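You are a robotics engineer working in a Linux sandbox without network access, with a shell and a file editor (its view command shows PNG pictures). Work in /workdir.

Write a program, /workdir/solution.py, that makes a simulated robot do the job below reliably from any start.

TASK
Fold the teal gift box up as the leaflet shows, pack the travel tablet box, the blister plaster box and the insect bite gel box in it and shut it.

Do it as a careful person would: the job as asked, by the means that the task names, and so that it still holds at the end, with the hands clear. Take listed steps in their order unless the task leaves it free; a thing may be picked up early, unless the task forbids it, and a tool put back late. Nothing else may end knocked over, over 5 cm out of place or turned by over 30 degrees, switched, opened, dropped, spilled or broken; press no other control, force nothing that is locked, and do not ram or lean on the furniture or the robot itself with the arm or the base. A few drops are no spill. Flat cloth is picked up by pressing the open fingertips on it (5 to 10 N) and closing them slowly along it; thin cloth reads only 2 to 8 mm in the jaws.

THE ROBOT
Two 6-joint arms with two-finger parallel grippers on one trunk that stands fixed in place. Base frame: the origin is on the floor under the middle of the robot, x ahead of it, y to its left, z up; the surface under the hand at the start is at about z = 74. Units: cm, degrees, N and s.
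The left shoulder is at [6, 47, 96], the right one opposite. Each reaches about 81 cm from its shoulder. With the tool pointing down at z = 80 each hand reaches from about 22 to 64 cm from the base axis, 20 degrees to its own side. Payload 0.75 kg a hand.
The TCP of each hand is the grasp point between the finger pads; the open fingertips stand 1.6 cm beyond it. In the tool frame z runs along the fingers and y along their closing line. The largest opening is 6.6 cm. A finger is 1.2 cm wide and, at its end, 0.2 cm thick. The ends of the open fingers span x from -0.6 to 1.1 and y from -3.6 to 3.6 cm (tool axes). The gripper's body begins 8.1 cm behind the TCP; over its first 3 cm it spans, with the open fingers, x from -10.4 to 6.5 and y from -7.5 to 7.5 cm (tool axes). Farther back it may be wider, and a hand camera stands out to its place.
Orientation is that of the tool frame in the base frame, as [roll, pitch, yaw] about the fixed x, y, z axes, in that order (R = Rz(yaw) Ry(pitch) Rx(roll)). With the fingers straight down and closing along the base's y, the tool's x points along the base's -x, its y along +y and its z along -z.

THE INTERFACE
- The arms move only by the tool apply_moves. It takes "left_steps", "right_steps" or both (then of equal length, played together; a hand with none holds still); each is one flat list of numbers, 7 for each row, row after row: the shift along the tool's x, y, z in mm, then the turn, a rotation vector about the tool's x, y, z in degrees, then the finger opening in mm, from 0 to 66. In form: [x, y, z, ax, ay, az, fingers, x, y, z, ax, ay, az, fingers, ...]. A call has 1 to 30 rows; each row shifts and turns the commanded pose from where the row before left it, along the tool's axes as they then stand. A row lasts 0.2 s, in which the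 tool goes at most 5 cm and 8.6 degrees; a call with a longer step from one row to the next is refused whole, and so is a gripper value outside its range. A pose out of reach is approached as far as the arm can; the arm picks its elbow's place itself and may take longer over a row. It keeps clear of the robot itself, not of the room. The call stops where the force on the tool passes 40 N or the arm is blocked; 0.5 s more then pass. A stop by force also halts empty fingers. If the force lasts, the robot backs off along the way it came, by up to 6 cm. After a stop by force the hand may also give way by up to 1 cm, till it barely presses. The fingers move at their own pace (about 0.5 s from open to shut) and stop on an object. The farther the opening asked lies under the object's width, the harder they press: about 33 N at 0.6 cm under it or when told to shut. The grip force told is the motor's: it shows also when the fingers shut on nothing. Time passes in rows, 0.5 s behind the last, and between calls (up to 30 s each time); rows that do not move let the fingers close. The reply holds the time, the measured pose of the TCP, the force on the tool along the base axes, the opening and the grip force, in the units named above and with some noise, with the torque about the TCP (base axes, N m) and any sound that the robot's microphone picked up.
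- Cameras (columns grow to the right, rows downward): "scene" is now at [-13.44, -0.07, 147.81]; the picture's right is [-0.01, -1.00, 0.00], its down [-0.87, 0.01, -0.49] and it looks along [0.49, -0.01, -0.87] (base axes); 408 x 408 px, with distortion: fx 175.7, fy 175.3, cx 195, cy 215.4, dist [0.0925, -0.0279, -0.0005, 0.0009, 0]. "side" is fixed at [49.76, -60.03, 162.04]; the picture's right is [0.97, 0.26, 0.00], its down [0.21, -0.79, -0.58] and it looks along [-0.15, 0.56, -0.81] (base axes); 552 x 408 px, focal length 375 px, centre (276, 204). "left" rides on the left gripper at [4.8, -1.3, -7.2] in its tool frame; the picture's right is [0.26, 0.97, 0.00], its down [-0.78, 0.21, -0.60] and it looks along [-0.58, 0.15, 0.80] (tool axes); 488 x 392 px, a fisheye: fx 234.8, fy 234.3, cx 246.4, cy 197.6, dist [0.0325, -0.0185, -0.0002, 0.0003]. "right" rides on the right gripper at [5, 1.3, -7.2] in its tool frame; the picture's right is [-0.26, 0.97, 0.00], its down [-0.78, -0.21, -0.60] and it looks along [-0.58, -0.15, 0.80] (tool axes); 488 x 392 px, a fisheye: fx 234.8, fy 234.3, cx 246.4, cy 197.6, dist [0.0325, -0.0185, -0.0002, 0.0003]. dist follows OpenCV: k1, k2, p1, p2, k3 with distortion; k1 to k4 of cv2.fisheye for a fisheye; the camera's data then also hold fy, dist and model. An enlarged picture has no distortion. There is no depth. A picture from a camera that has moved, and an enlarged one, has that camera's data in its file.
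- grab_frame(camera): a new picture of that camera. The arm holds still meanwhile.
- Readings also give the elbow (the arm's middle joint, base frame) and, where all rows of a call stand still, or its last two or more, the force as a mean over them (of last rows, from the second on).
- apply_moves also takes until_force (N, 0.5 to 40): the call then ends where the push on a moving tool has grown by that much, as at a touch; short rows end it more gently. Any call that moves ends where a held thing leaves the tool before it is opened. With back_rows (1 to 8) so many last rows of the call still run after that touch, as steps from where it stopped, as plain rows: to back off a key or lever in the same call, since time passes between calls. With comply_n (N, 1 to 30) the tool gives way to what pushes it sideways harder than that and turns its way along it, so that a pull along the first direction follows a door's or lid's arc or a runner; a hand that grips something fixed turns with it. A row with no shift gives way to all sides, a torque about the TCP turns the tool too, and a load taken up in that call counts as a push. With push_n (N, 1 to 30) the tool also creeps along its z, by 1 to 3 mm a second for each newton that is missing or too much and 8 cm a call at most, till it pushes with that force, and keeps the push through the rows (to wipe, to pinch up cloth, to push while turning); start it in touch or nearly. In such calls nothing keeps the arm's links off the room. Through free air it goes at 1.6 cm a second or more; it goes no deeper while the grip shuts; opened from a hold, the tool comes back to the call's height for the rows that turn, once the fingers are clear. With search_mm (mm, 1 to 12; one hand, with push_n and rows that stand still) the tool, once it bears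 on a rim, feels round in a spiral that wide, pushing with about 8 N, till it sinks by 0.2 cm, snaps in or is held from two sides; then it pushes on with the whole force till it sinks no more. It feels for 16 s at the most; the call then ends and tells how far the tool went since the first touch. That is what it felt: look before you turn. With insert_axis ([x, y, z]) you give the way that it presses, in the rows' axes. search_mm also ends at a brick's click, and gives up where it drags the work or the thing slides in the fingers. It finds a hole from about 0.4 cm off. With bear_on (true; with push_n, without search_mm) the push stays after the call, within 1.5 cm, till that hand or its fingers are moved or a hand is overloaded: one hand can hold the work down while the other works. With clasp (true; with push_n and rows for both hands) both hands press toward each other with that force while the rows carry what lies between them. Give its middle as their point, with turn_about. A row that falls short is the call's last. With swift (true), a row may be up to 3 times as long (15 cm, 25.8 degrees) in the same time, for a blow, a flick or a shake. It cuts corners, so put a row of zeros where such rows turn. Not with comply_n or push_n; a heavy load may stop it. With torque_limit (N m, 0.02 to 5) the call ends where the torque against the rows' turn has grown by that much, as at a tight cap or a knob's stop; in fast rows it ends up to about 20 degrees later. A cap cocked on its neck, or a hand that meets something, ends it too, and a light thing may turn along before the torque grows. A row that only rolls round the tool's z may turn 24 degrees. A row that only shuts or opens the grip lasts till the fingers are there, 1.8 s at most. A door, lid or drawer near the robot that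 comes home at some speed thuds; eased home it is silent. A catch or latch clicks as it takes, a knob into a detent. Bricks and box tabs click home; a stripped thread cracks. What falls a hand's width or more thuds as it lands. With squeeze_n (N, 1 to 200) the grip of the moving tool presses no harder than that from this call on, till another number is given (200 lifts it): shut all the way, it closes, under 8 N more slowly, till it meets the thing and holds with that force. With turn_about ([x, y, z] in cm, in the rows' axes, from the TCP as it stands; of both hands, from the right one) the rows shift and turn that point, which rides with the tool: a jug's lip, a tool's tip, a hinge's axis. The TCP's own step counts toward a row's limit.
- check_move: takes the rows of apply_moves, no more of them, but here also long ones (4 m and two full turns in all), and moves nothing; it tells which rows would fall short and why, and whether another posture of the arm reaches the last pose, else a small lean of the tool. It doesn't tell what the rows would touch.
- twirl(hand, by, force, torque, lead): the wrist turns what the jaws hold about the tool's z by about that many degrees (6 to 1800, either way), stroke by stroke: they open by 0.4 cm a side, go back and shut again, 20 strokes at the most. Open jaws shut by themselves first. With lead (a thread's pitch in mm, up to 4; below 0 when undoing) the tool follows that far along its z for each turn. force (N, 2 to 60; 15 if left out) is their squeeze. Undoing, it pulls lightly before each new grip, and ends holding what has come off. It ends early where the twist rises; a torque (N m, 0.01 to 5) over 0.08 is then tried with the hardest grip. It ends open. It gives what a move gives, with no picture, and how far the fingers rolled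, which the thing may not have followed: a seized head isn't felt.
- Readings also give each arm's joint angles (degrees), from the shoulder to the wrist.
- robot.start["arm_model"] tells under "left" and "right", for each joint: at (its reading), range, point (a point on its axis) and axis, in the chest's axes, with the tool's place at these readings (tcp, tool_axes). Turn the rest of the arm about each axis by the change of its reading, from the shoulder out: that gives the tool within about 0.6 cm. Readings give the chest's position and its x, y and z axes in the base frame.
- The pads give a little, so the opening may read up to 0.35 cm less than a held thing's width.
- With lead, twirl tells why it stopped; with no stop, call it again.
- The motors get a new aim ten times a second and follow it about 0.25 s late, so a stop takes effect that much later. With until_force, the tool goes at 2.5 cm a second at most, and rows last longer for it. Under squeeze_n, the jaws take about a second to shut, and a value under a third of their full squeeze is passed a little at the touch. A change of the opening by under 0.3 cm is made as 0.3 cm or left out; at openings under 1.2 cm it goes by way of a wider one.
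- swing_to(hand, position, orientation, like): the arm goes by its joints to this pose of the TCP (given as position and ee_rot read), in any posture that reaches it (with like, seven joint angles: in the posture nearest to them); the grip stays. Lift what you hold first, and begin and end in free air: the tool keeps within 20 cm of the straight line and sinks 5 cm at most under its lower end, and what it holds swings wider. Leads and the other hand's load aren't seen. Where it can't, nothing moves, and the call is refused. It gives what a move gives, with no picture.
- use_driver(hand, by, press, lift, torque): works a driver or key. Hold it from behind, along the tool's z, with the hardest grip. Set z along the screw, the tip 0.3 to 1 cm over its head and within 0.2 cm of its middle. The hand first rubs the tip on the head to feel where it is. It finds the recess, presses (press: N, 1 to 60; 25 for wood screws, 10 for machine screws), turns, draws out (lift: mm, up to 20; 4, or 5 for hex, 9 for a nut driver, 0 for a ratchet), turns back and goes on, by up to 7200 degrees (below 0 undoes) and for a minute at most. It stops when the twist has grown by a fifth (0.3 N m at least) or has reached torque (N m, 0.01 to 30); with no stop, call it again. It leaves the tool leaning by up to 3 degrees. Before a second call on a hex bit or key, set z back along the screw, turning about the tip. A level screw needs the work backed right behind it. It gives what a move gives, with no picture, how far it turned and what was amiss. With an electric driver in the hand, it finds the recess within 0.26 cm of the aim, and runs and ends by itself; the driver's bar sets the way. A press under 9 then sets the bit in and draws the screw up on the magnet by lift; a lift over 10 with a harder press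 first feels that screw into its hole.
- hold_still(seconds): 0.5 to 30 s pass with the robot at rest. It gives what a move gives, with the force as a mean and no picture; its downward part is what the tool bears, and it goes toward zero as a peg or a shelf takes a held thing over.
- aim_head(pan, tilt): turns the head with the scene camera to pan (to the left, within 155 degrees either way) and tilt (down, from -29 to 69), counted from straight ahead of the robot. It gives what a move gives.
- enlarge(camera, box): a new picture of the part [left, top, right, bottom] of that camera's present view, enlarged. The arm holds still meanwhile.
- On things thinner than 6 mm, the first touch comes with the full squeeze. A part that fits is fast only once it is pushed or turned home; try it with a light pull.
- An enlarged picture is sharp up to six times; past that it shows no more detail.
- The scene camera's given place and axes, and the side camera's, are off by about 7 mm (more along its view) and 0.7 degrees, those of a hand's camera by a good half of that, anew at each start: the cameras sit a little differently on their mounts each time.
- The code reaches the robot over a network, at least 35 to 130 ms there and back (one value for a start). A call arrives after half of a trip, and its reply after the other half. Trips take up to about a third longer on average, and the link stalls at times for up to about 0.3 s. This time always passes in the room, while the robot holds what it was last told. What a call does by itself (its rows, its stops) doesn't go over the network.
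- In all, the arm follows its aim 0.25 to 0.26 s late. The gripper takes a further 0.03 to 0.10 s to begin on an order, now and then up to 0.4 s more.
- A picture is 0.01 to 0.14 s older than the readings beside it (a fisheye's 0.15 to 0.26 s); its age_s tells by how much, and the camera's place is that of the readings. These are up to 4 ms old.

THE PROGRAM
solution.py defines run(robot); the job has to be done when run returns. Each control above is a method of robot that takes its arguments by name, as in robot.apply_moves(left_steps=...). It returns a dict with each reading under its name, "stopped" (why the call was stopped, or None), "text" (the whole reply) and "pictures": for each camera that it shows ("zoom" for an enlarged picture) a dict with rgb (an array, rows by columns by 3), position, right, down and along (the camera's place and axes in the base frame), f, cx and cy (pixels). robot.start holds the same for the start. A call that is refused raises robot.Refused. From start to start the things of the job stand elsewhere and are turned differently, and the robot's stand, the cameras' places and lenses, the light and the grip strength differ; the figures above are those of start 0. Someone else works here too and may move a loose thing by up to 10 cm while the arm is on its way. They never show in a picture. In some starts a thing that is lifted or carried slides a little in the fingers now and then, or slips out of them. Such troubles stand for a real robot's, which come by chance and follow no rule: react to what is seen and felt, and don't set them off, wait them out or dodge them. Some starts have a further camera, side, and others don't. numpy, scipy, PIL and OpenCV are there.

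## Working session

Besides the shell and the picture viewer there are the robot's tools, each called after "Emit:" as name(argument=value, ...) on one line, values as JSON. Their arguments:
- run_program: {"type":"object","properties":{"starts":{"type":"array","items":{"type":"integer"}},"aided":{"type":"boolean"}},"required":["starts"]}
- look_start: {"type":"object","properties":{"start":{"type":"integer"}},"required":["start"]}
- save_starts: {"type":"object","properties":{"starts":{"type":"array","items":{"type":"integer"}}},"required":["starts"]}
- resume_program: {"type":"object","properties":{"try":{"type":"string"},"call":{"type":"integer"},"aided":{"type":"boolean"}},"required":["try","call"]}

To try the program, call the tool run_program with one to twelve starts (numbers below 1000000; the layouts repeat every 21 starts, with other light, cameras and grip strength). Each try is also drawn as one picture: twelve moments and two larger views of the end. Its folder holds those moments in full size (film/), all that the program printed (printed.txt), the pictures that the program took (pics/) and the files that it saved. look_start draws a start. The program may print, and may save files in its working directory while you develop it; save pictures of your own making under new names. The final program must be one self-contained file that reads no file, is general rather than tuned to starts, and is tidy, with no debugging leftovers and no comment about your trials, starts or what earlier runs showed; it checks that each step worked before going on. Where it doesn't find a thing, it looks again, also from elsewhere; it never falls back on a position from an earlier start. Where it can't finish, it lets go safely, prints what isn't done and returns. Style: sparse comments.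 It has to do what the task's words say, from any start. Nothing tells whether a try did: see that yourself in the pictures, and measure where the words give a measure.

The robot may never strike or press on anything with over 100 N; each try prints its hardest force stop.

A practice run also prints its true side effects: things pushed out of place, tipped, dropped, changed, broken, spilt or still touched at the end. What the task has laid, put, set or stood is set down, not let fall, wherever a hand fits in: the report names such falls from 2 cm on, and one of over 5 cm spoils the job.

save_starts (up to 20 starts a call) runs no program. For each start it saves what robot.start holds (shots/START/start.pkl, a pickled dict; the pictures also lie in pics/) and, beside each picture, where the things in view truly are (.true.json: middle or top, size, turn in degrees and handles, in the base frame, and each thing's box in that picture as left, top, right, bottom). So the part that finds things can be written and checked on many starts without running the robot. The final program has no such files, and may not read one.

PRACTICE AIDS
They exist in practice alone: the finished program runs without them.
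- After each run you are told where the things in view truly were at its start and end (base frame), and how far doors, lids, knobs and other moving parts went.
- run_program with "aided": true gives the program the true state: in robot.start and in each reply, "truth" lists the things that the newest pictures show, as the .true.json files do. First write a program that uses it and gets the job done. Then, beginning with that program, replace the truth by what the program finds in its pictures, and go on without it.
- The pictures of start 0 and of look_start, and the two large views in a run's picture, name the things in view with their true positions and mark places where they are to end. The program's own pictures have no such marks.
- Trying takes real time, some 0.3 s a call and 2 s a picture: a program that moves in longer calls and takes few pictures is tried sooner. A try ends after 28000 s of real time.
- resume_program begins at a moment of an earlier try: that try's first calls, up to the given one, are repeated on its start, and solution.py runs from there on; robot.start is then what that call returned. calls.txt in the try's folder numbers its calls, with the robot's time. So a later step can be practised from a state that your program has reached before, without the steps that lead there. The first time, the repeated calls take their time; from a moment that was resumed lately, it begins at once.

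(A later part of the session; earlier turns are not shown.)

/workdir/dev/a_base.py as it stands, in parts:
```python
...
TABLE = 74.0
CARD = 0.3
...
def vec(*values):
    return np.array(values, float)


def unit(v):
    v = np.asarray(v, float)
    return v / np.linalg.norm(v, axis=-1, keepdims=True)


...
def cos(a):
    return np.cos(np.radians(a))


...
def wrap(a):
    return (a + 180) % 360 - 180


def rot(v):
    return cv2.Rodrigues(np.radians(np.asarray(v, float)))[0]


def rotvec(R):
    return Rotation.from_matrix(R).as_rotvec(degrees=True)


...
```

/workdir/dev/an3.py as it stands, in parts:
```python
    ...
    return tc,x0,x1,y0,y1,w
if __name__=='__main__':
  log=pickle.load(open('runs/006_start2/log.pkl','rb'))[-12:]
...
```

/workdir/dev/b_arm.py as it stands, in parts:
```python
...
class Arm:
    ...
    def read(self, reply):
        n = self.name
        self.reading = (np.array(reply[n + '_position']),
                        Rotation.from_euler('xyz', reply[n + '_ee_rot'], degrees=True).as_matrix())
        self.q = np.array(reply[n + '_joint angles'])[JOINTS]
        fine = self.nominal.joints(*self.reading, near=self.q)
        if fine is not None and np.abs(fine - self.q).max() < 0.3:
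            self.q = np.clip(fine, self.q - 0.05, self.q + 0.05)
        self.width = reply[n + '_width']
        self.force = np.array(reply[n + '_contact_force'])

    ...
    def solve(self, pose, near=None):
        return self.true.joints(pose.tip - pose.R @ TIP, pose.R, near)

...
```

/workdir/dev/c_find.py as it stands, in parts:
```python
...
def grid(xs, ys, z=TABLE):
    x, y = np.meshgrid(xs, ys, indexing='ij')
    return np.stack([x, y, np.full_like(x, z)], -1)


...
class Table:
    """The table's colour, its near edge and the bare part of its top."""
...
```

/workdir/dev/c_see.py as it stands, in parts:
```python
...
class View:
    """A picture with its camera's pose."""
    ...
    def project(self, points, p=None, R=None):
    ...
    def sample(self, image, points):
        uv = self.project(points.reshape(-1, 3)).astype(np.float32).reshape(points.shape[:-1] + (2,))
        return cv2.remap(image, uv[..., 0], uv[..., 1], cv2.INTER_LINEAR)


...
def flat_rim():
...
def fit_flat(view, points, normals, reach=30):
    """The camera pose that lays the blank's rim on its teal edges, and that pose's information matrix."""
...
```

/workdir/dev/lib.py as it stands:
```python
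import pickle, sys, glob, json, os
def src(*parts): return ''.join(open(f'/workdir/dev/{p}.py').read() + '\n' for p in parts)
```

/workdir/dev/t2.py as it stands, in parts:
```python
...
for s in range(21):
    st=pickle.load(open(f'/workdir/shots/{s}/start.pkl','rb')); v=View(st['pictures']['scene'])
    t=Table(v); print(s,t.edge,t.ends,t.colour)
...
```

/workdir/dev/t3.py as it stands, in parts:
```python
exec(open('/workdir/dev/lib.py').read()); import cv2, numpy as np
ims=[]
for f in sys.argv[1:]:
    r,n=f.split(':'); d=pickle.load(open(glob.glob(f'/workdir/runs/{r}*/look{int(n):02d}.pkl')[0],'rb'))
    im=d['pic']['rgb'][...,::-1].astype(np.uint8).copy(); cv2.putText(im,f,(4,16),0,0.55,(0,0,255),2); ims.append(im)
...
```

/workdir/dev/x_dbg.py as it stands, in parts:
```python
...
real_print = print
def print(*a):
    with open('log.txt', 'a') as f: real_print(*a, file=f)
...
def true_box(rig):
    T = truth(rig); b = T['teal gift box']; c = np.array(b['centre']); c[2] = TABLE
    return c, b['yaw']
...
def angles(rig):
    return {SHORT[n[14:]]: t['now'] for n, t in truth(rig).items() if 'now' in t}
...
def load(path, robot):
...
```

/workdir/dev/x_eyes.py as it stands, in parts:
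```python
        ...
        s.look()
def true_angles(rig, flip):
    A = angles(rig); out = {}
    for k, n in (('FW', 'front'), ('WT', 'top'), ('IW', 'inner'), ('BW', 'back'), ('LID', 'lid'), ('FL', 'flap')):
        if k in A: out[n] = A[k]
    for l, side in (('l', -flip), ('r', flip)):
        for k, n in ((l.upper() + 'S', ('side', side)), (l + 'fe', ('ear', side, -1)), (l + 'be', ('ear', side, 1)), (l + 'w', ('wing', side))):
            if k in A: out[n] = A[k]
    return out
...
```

View /workdir/v/l.png

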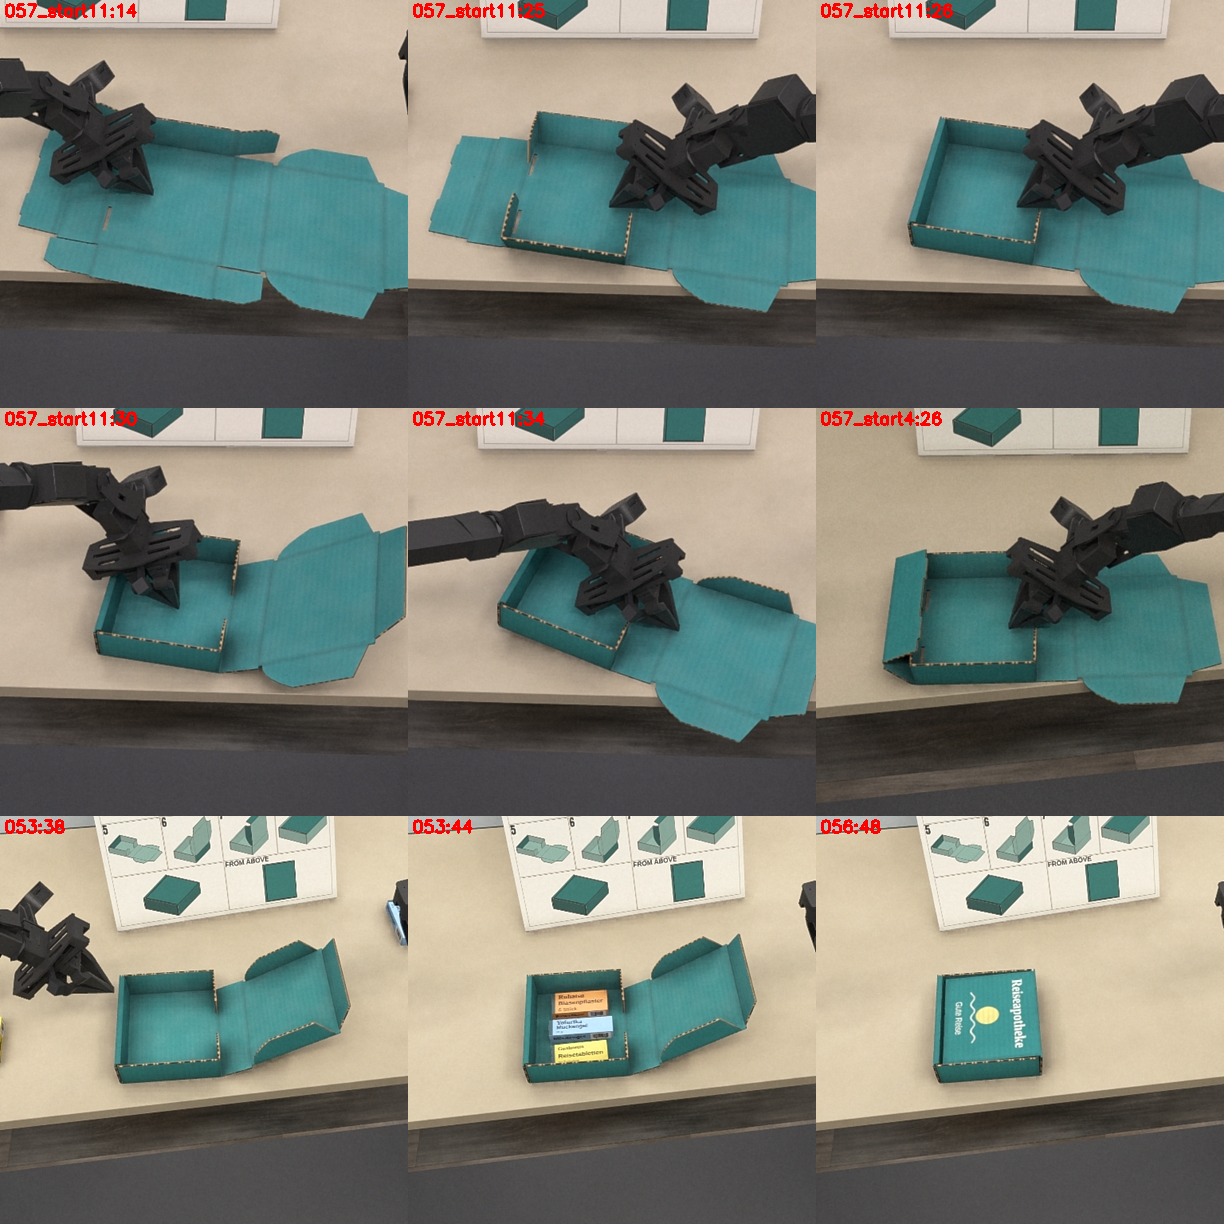

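```bash
cd /workdir && cat > dev/c_box.py <<'EOF'
# ---------------------------------------------------------------- the things

def both_halves(half):
    return half + [(-u, v) for u, v in half[::-1]]


def blank_panels():
    """For each panel of the flat blank: its parent, the way out from its crease, its outline and its uncut sides."""
    panels = {
        'base': (None, None, both_halves([(8.65, -7.65), (8.65, 7.65)]), (0, 1, 2)),
        'front': ('base', (0, -1), both_halves([(8.65, -7.65), (8.65, -12.45)]), (1,)),
        'top': ('front', (0, -1), both_halves([(8.5, -12.45), (8.5, -13.15)]), (1,)),
        'inner': ('top', (0, -1), both_halves([(8.35, -13.15), (8.15, -17.63), (6.65, -17.63), (6.5, -17.92),
                                               (4.7, -17.92), (4.55, -17.65)]), ()),
        'back': ('base', (0, 1), both_halves([(8.65, 7.65), (8.65, 12.45)]), (1,)),
        'lid': ('back', (0, 1), both_halves([(8.2, 12.45), (8.2, 26.77)]), (0, 1, 2)),
        'flap': ('lid', (0, 1), both_halves([(7.85, 26.77), (6.6, 30.7)]), ())}
    for s in (-1, 1):
        for name, parent, out, outline, uncut in (
                (('side', s), 'base', (s, 0), [(8.65, -7.3), (13.45, -7.3), (13.45, 7.3), (8.65, 7.3)], (0, 2)),
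                (('ear', s, -1), ('side', s), (0, -1),
                 [(8.9, -7.3), (8.9, -13.15), (12.2, -13.15), (13.22, -11.2), (13.22, -7.3)], ()),
                (('ear', s, 1), ('side', s), (0, 1), [(8.9, 7.3), (8.9, 12.7), (12.25, 12.7), (13.3, 10.8), (13.3, 7.3)], ()),
                (('wing', s), 'lid', (s, 0),
                 [(8.2, 13.1), (11.0, 15.1), (12.3, 17.4), (12.3, 24.4), (8.2, 26.0)], ())):
            panels[name] = (parent, out, [(s * u, v) for u, v in outline], uncut)
    return panels


PANELS = blank_panels()
HINGES = list(PANELS)[1:] + ['tilt']


class Box:
    """The base's frame: u toward the robot, v toward the lid, so mirrored when the lid lies to the left."""

    def __init__(self, centre, yaw, angles=None):
        self.c, self.yaw = vec(centre[0], centre[1], TABLE), yaw
        self.angles = dict(dict.fromkeys(HINGES, 0.0), **{}) | (angles or {})
        self.flip = 1 if cos(yaw) < 0 else -1
        self.A = rot(Z * yaw) @ np.diag([self.flip, 1, 1])

    def at(self, *p):
        return self.c + self.A @ vec(*p)

    def dir(self, *p):
        return self.A @ vec(*p)

    def placed(self, centre, yaw):
        return Box(centre, yaw, self.angles)

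    def bent(self, angles):
        return Box(self.c, self.yaw, self.angles | angles)

    def frames(self):
        """For each panel, the map from the flat blank's middle plane to the room."""
        tip = rot(-X * self.angles['tilt'])
        out = {'base': (self.A @ tip, self.at(*(vec(0, 7.65, CARD / 2) - tip @ vec(0, 7.65, 0))))}
        for name, (parent, way, outline, _) in list(PANELS.items())[1:]:
            turn, pivot = rot(vec(way[1], -way[0], 0) * self.angles[name]), vec(*outline[0], 0)
            R, p = out[parent]
            out[name] = R @ turn, p + R @ (pivot - turn @ pivot)
        return out


class Carton:
    def __init__(self, name, size):
        self.name, self.size = name, vec(*size)
        self.c = self.axis = None

    def corners(self):
        across = np.cross(Z, self.axis)
        return np.array([self.c + a * self.axis * self.size[0] / 2 + b * across * self.size[1] / 2
                         for a, b in ((1, 1), (1, -1), (-1, -1), (-1, 1))])
EOF
sed -i 's/dict(dict.fromkeys(HINGES, 0.0), \*\*{}) | (angles or {})/dict.fromkeys(HINGES, 0.0) | (angles or {})/' dev/c_box.py
cat > dev/c_fit.py <<'EOF'
# ---------------------------------------------------------------- fitting the box to a picture

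class Mesh:
    """The blank's faces and short pieces of its cut edges."""

    def __init__(self):
        corners, owner, self.faces, cuts, normals, self.cut_owner = [], [], [], [], [], []
        for i, (_, _, outline, uncut) in enumerate(PANELS.values()):
            line = np.array([(u, v, 0) for u, v in outline], float)
            for z in (-CARD / 2, CARD / 2):
                self.faces.append(slice(len(corners), len(corners) + len(line)))
                corners += list(line + Z * z)
                owner += [i] * len(line)
            for k, (a, b) in enumerate(zip(line, line[1:])):
                out = unit(np.cross(b - a, Z))
                stops = np.linspace(a, b, int(np.linalg.norm(b - a) / 1.6) + 2)
                for p, q in zip(stops, stops[1:]) if k not in uncut else ():
                    cuts.append([p - Z * CARD / 2, q - Z * CARD / 2, q + Z * CARD / 2, p + Z * CARD / 2])
                    normals.append(out * np.sign(out @ (a - line.mean(0))))
                    self.cut_owner.append(i)
        self.first_cut, self.normals = len(corners), np.array(normals)
        self.points = np.vstack([corners, np.reshape(cuts, (-1, 3))])
        self.owner = np.r_[owner, np.repeat(self.cut_owner, 4)]
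        self.bounds = np.array([(np.min(p[2], 0), np.max(p[2], 0)) for p in PANELS.values()])

    def place(self, box):
        R, p = (np.array(a) for a in zip(*box.frames().values()))
        return np.einsum('nij,nj->ni', R[self.owner], self.points) + p[self.owner], R, p

    def visible(self, box, eye):
        """Which pieces of cut edge face the eye with no panel in between."""
        points, R, p = self.place(box)
        middles = points[self.first_cut:].reshape(-1, 4, 3).mean(1)
        facing = (np.einsum('nij,nj->ni', R[self.cut_owner], self.normals) * (eye - middles)).sum(1) > 0
        start = np.einsum('pji,pnj->pni', R, middles - p[:, None])
        way = np.einsum('pji,nj->pni', R, unit(eye - middles))
        gap = -start[..., 2] / (way[..., 2] + 1e-9)
        hit = (start + gap[..., None] * way)[..., :2]
        inside = ((hit > self.bounds[:, None, 0]) & (hit < self.bounds[:, None, 1])).all(-1)
        return facing & ~(inside & (gap > 0.05)).any(0)


MESH = Mesh()


def tealness(rgb):
    return (rgb[..., 1] - rgb[..., 0]) / (rgb.sum(-1) + 30)


class Silhouette:
    """Compares the teal in a picture with a drawing of the box; what the dark arms cover is left out."""
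    STEPS = vec(0.1, 0.1, 0.3, *[1.5] * len(HINGES))

    def __init__(self, view, table):
        self.view = view
        teal = np.clip((tealness(view.rgb) - tealness(table.colour) - 0.02) / 0.16, 0, 1)
        dark = ((view.rgb.max(2) < 0.47 * table.colour.max()) & (teal < 0.5)).astype(np.uint8)
        dark = cv2.dilate(cv2.morphologyEx(dark, cv2.MORPH_OPEN, np.ones((4, 4))), np.ones((5, 5)))
        self.clear = 1 - dark.astype(np.float32)
        self.teal = teal.astype(np.float32)

    def draw(self, box, visible=None):
        if visible is None:
            visible = MESH.visible(box, self.view.p)
        uv = np.int32((self.view.project(MESH.place(box)[0]).clip(-2000, 2000) * 2 + 0.5) * 16)
        height, width = self.teal.shape
        image = np.zeros((2 * height, 2 * width), np.uint8)
        for face in MESH.faces:
            cv2.fillPoly(image, [uv[face]], 255, shift=4)
        cv2.fillPoly(image, uv[MESH.first_cut:].reshape(-1, 4, 2)[visible], 70, shift=4)
        return cv2.resize(image, (width, height), interpolation=cv2.INTER_AREA).astype(np.float32) / 255

    def miss(self, box, blur, visible=None):
        error = (self.draw(box, visible) - self.teal) * self.clear
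        shrink = max(1, int(blur))
        error = cv2.resize(error, None, fx=1 / shrink, fy=1 / shrink, interpolation=cv2.INTER_AREA)
        return cv2.GaussianBlur(error, (0, 0), blur / shrink).ravel() * shrink

    def cost(self, box, prior, blur=1.0):
        return float(np.sum(self.miss(box, blur) ** 2) + np.sum(self.strain(box, prior) ** 2))

    def strain(self, box, prior):
        return np.array([0.5 * np.sqrt(abs(box.angles[h] - prior.angles[h]) + 1) for h in HINGES])

    def refine(self, box, prior, blurs):
        """Gauss-Newton over the pose and all creases."""
        def made(x):
            return Box(x[:2], x[2], dict(zip(HINGES, x[3:])))

        x, x0 = (vec(*b.c[:2], b.yaw, *[b.angles[h] for h in HINGES]) for b in (box, prior))
        for blur in blurs:
            visible, steps = MESH.visible(made(x), self.view.p), self.STEPS * max(1, blur / 1.5)
            miss = self.miss(made(x), blur, visible)
            J = np.array([(self.miss(made(x + s), blur, visible) - miss) / s.sum() for s in np.diag(steps)])
            weight = np.r_[0, 0, 0, 0.125 / (np.abs(x - x0)[3:] + 1)]
            H, g = J @ J.T + np.diag(weight), J @ miss + weight * (x - x0)
            move = -np.linalg.solve(H + np.diag(0.02 * np.diag(H) + 0.02 / steps ** 2), g)
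            x = min((x + k * move for k in (0, 0.5, 1, 2, 4)), key=lambda y: self.cost(made(y), prior, blur))
        return made(x)
EOF
cat > dev/t4.py <<'EOF'
exec(open('/workdir/dev/lib.py').read()); exec(src('a_base','b_arm','c_box','c_see','c_find','c_fit'))
import time
np.set_printoptions(precision=2, suppress=True, linewidth=200)
def getlook(f):
    r,n=f.split(':'); run=glob.glob(f'/workdir/runs/{r}*')[0]; d=pickle.load(open(f'{run}/look{int(n):02d}.pkl','rb')); return run,d
CAL={}
def calib(run):
    st=run.split('_')[-1]
    if st not in CAL:
        run=[r for r in sorted(glob.glob(f'/workdir/runs/0[4-9]*_{st}')) if os.path.exists(r+'/scene.pkl')][-1]
        t=Table(View(pickle.load(open(run+'/scene.pkl','rb'))['pic'])); d=pickle.load(open(run+'/look02.pkl','rb')); v=View(d['pic']); b=Box(d['c'],d['yaw'])
        P,N=flat_rim(); p,R,_=fit_flat(v,P@b.A.T+b.c,N@b.A.T,20); CAL[st]=t,p-v.p,R@v.R.T; print('cal',st,p-v.p,rotvec(R@v.R.T))
    return CAL[st]
def sil(f):
    run,d=getlook(f); t,dp,dR=calib(run); v=View(d['pic']); v.p=v.p+dp; v.R=dR@v.R
    return Silhouette(v,t),Box(d['c'],d['yaw'],d['angles'])
NAME={'front':'FW','top':'WT','inner':'IW','back':'BW','lid':'LID','flap':'FL','tilt':'T'}
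def nm(h): return NAME.get(h) or h[0][0]+''.join('-+'[x>0] for x in h[1:])
def show(b,t): return f'[{b.c[0]-t.c[0]:.2f} {b.c[1]-t.c[1]:.2f} {wrap(b.yaw-t.yaw):.1f}] '+' '.join(f'{nm(h)}={b.angles[h]:.0f}/{t.angles[h]:.0f}' for h in HINGES if abs(b.angles[h]-t.angles[h])>2)
def panel(S,b,tag):
    e=(S.draw(b)-S.teal)*S.clear; im=np.dstack([S.teal*120+np.clip(-e,0,1)*135,S.teal*120+(1-S.clear)*40,S.teal*120+np.clip(e,0,1)*255]).clip(0,255).astype(np.uint8)
    cv2.putText(im,tag,(4,16),0,0.55,(0,255,255),1); return im
def sheet(ims,n=3):
    ims=ims+[ims[0]*0]*(-len(ims)%n); cv2.imwrite('v/l.png',np.vstack([np.hstack(ims[i:i+n]) for i in range(0,len(ims),n)]))
if __name__=='__main__':
    ims=[]
    for f in sys.argv[1:]:
        S,t=sil(f); t0=time.time(); b=S.refine(t,t,[3,2,1,1]); print(f,round(time.time()-t0,2),round(S.cost(t,t)),round(S.cost(b,t)),show(b,t)); ims.append(panel(S,b,f))
    sheet(ims)
EOF
python3 dev/t4.py 057_start11:2 057_start11:25 057_start11:26 057_start11:30 057_start11:34 057_start4:26 053:38 053:44 056:48
```

```text
cal start11 [-0.8   1.07 -0.32] [ 0.28  0.47 -0.24]
057_start11:2 0.17 2736 2597 [0.00 0.09 -0.0] FW=-3/-0 s-=-3/0 e--=-2/0 e+-=-3/-0 e++=-3/0 w+=-2/0
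057_start11:25 0.14 2496 2366 [0.14 0.06 0.1] FW=-5/0 WT=3/0 s-=77/70 e--=94/92 s+=67/69 w+=-6/0
057_start11:26 0.11 2270 2160 [0.11 0.08 -0.2] FW=92/90 s-=94/89 s+=87/89
057_start11:30 0.12 4254 2318 [0.02 0.10 -0.9] FW=93/90 BW=33/26 LID=2/-0 FL=23/19 s-=92/89 w-=-5/0
057_start11:34 0.12 4427 2484 [0.11 0.16 0.0] FW=93/90 FL=17/19 s-=93/89 w-=97/94 w+=-3/0 T=7/0
cal start4 [-0.79  1.   -0.81] [ 0.06 -0.54 -0.73]
057_start4:26 0.12 3237 3024 [-0.04 0.09 -0.0] FW=55/52 WT=35/32 s-=92/88
cal start2 [-0.12  0.61 -1.21] [ 0.03 -0.17 -0.23]
053:38 0.12 3406 3217 [0.06 0.05 -0.3] FW=92/90 FL=48/44 s-=93/89 w-=97/93 s+=87/89 w+=91/93
053:44 0.12 6614 6384 [-0.01 0.18 -0.2] FW=94/90 s-=94/89 w-=97/93 s+=95/89 e++=88/90 w+=91/93
056:48 0.12 3848 3739 [0.14 0.00 0.1] FW=92/90 s-=94/90 s+=87/90
```

View /workdir/v/l.png

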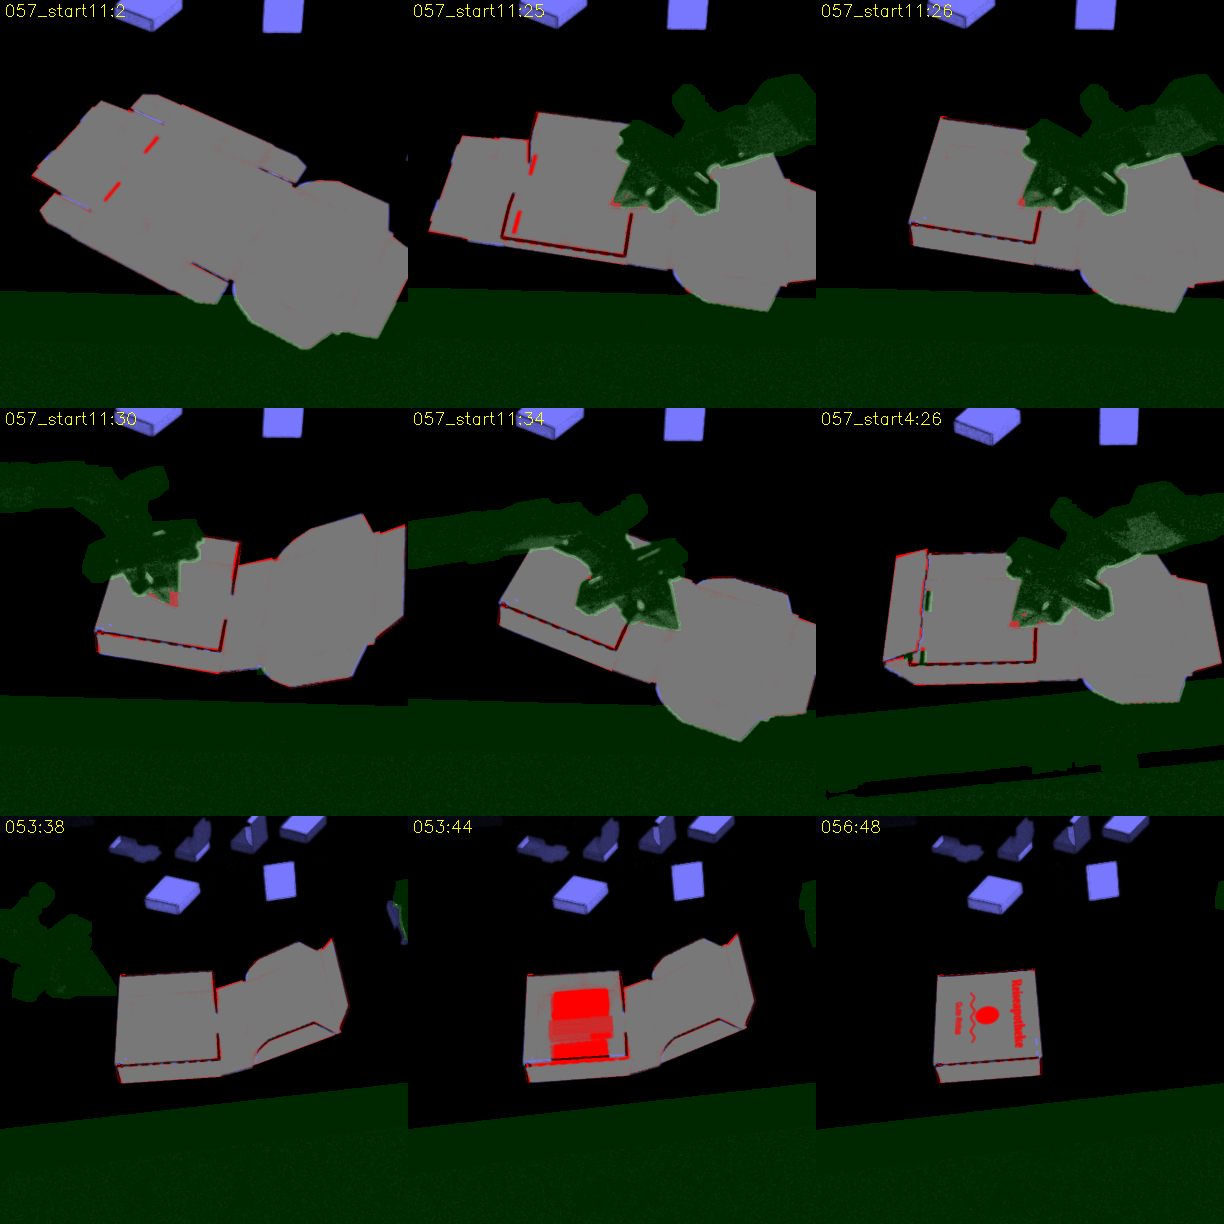

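```bash
cd /workdir && cat > dev/t5.py <<'EOF'
__name__='x'; exec(open('/workdir/dev/t4.py').read())
acc=0;w=0; P,N=flat_rim()
us=np.arange(-14.5,14.5,0.04); vs=np.arange(-19,32,0.04); G=grid(us,vs,0.3)
for f in glob.glob('/workdir/runs/057*/cal_*.pkl')+glob.glob('/workdir/runs/048*/cal_*.pkl'):
    d=pickle.load(open(f,'rb')); b=Box(*d['box']); v=View(d['pic']); r=fit_flat(v,P@b.A.T+b.c,N@b.A.T)
    if not r: continue
    v.p,v.R=r[:2]; W=G@b.A.T+b.c; im=v.sample(v.rgb,W); D=np.linalg.norm(W-v.p,axis=-1); up=(v.p[2]-74.3)/D
    ok=(im.max(-1)>90)&(unit(W-v.p)@v.R[:,2]>0.6); k=ok*up**4/D**2
    acc=acc+im*k[...,None]; w=w+k
acc=acc+acc[::-1]; w=w+w[::-1]
im=(acc/(w[...,None]+1e-12))[...,::-1].astype(np.uint8).copy()
for _,_,o,_ in PANELS.values():
    cv2.polylines(im,[np.int32([((v+19)/0.04,(u+14.5)/0.04) for u,v in o])],True,(0,0,255),1)
for v in range(-18,32,1): cv2.line(im,(int((v+19)/0.04),715),(int((v+19)/0.04),725 if v%5 else 700),(0,0,0),1)
cv2.imwrite('v/l.png',im[380:])
EOF
python3 dev/t5.py
```

```text
(no output)
```

View /workdir/v/l.png

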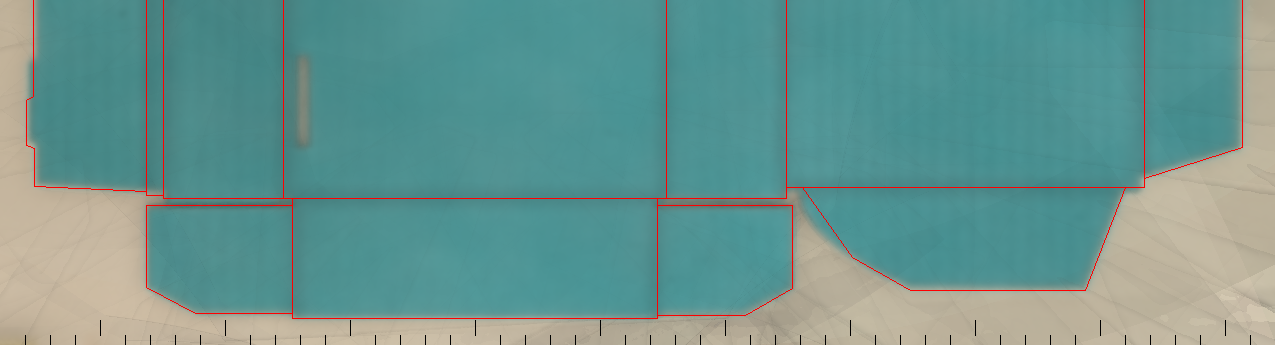

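```bash
cd /workdir && python3 - <<'EOF'
s=open('dev/c_box.py').read()
s=s.replace("[(8.2, 13.1), (11.0, 15.1), (12.3, 17.4), (12.3, 24.4), (8.2, 26.0)]","[(8.2, 12.9), (9.7, 13.55), (11.0, 15.1), (12.3, 17.4), (12.3, 24.4), (8.2, 26.0)]")
s=s.replace("""(6.65, -17.63), (6.5, -17.92),
                                               (4.7, -17.92), (4.55, -17.65)]""","""(6.65, -17.63), (6.5, -17.87),
                                               (3.2, -17.87), (3.05, -17.63)]""")
open('dev/c_box.py','w').write(s)
s=open('dev/c_fit.py').read()
s=s.replace("- 0.02) / 0.16, 0, 1)","- PAR[0]) / PAR[1], 0, 1)").replace("[visible], 70, shift=4)","[visible], PAR[2], shift=4)")
s=s.replace("""        cv2.fillPoly(image, uv[MESH.first_cut:]""","""        if PAR[3]: image = cv2.erode(image, np.ones((2, 2)), anchor=(PAR[3] - 1, PAR[3] - 1))
        cv2.fillPoly(image, uv[MESH.first_cut:]""")
s=s.replace("MESH = Mesh()","MESH = Mesh()\nPAR = [0.02, 0.16, 70, 0]")
open('dev/c_fit.py','w').write(s)
EOF
cat > dev/t6.py <<'EOF'
__name__='x'; exec(open('/workdir/dev/t4.py').read()); exec(src('x_dbg').replace("def print(","def noprint("))
_e=src('x_eyes'); exec(_e[_e.index('def true_angles'):_e.index('STEPS')])
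class R: pass
def fresh(d,flip):
    r=R(); r.last={'truth':list(d['truth'].values())}; return true_angles(r,flip)
FILES=[f'{r}:{int(os.path.basename(f)[4:6])}' for r in ('057_start0','057_start4','057_start11','051','053') for f in sorted(glob.glob(f'/workdir/runs/{r}*/look*.pkl'))]
FILES=[f for f in FILES if int(f.split(':')[1])>9]
def evaluate(files=FILES[::2]):
    E={}
    for f in files:
        S,t=sil(f); d=getlook(f)[1]; t=t.bent({'tilt':d['truth']['teal gift box']['tilt']}); b=S.refine(t,t,[2,1,1]); fr=fresh(d,t.flip)
        for k,e in zip('xyw',(*(b.c-t.c)[:2],wrap(b.yaw-t.yaw))): E.setdefault(k,[]).append(e*(10 if k!='w' else 1))
        for h in fr: E.setdefault(nm(h)+('^' if fr[h]>45 else ''),[]).append(b.angles[h]-fr[h])
    print(PAR,' '.join(f'{k}={np.median(v):.1f}±{1.5*np.median(np.abs(v-np.median(v))):.1f}' for k,v in E.items() if k in 'x y w s- s+ s-^ s+^ e-+^ e++^ e--^ e+-^ FW FW^ IW BW FL w- w+ w-^ w+^'.split()))
for p in eval(sys.argv[1]): PAR[:]=p; evaluate()
EOF
python3 dev/t6.py "[[0.02,0.16,70,0],[0.02,0.16,0,0],[0.0,0.12,0,0],[0.0,0.12,70,0],[0.02,0.16,40,1],[0.02,0.16,40,2]]"
```

```text
cal start0 [-0.44  0.11  1.67] [ 0.25 -0.45 -0.33]
cal start4 [-0.79  1.   -0.81] [ 0.06 -0.54 -0.73]
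cal start11 [-0.8   1.07 -0.32] [ 0.28  0.47 -0.24]
cal start2 [-0.12  0.61 -1.21] [ 0.03 -0.17 -0.23]
[0.02, 0.16, 70, 0] x=0.2±0.5 y=0.4±0.3 w=0.1±0.2 FW=-2.7±1.0 IW=-0.1±0.5 BW=-0.3±0.4 FL=-0.7±1.9 w-=-1.8±2.6 w+=1.1±1.2 s+=-0.4±1.1 s-=-3.8±1.1 s-^=4.3±1.1 s+^=-1.9±0.6 e-+^=0.0±0.1 e++^=0.3±1.1 e--^=0.2±0.3 e+-^=0.0±0.0 FW^=2.7±0.4 w-^=2.3±2.6 w+^=-2.4±0.8
[0.02, 0.16, 0, 0] x=-0.1±0.5 y=0.4±0.3 w=0.1±0.1 FW=-2.8±1.2 IW=0.1±0.6 BW=-0.3±0.3 FL=-0.4±1.6 w-=-1.5±2.2 w+=0.3±0.6 s+=-1.1±0.6 s-=-2.9±1.0 s-^=2.9±1.2 s+^=-1.2±0.7 e-+^=0.0±0.2 e++^=0.3±0.8 e--^=0.1±0.2 e+-^=0.0±0.0 FW^=2.8±0.7 w-^=1.0±1.5 w+^=-2.0±1.0
[0.0, 0.12, 0, 0] x=-0.9±0.7 y=0.4±0.4 w=0.0±0.2 FW=-2.7±1.2 IW=0.7±0.8 BW=-0.3±0.4 FL=0.0±0.9 w-=0.6±1.5 w+=-1.1±1.1 s+=-2.3±1.1 s-=-0.2±0.3 s-^=0.5±0.7 s+^=0.4±1.0 e-+^=0.0±0.1 e++^=0.8±0.6 e--^=0.3±0.4 e+-^=0.0±0.0 FW^=1.1±0.2 w-^=0.0±0.0 w+^=0.6±1.4
[0.0, 0.12, 70, 0] x=-0.6±0.6 y=0.4±0.3 w=0.0±0.1 FW=-1.4±0.8 IW=0.6±0.9 BW=-0.3±0.4 FL=-0.3±1.0 w-=-0.1±1.1 w+=-0.2±1.0 s+=-1.8±0.7 s-=0.1±0.2 s-^=1.5±0.8 s+^=-0.2±0.6 e-+^=0.0±0.1 e++^=0.2±0.7 e--^=0.1±0.1 e+-^=0.0±0.0 FW^=1.3±0.4 w-^=1.5±0.9 w+^=-0.8±0.5
[0.02, 0.16, 40, 1] x=-0.3±0.5 y=0.2±0.4 w=0.1±0.2 FW=-1.9±0.8 IW=0.1±0.5 BW=-0.2±0.3 FL=-0.5±1.3 w-=-1.5±2.0 w+=1.1±0.9 s+=-0.6±0.6 s-=-2.8±1.1 s-^=2.9±1.0 s+^=-0.9±0.5 e-+^=0.0±0.1 e++^=0.3±1.0 e--^=0.0±0.0 e+-^=0.0±0.0 FW^=2.4±0.5 w-^=1.6±2.0 w+^=-1.3±0.7
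[0.02, 0.16, 40, 2] x=0.1±0.5 y=0.6±0.3 w=0.1±0.2 FW=-2.2±0.8 IW=0.4±0.6 BW=-0.3±0.3 FL=-0.5±1.2 w-=-0.7±1.9 w+=0.5±0.5 s+=-0.9±0.5 s-=-1.5±0.3 s-^=3.4±0.7 s+^=-1.5±0.6 e-+^=0.0±0.2 e++^=0.2±0.8 e--^=0.1±0.1 e+-^=0.0±0.0 FW^=1.6±0.5 w-^=1.8±2.7 w+^=-2.5±0.6
```

```bash
cd /workdir && python3 - <<'EOF'
s=open('dev/c_fit.py').read()
s=s.replace("- PAR[0]) / PAR[1], 0, 1)",") / 0.12, 0, 1)").replace("table.colour) )","table.colour))").replace("[visible], PAR[2], shift=4)","[visible], 40, shift=4)")
s=s.replace("""        if PAR[3]: image = cv2.erode(image, np.ones((2, 2)), anchor=(PAR[3] - 1, PAR[3] - 1))
""","").replace("\nPAR = [0.02, 0.16, 70, 0]","")
open('dev/c_fit.py','w').write(s)
import pickle,glob,cv2,numpy as np
ims=[]
for f in (sorted(glob.glob('runs/057*/wrist*.pkl'))[:7]):
    d=pickle.load(open(f,'rb')); ims.append(cv2.resize(d['pic']['rgb'][...,::-1].astype(np.uint8),(408,328)))
for f in ('runs/057_start4/scene.pkl','runs/057_start11/scene.pkl'):
    d=pickle.load(open(f,'rb')); ims.append(d['pic']['rgb'][40:368,:,::-1].astype(np.uint8))
cv2.imwrite('v/l.png',np.vstack([np.hstack(ims[i:i+3]) for i in range(0,9,3)]))
P=np.array([[pickle.load(open(f'shots/{s}/start.pkl','rb'))[n+'_position'] for n in ('left','right')] for s in range(21)]); print(P.min(0),P.max(0))
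EOF
```

```text
[[ 26.98   6.93  97.35]
 [ 27.45 -36.95  94.43]] [[ 44.23  42.96 107.18]
 [ 44.61   1.28 107.36]]
```

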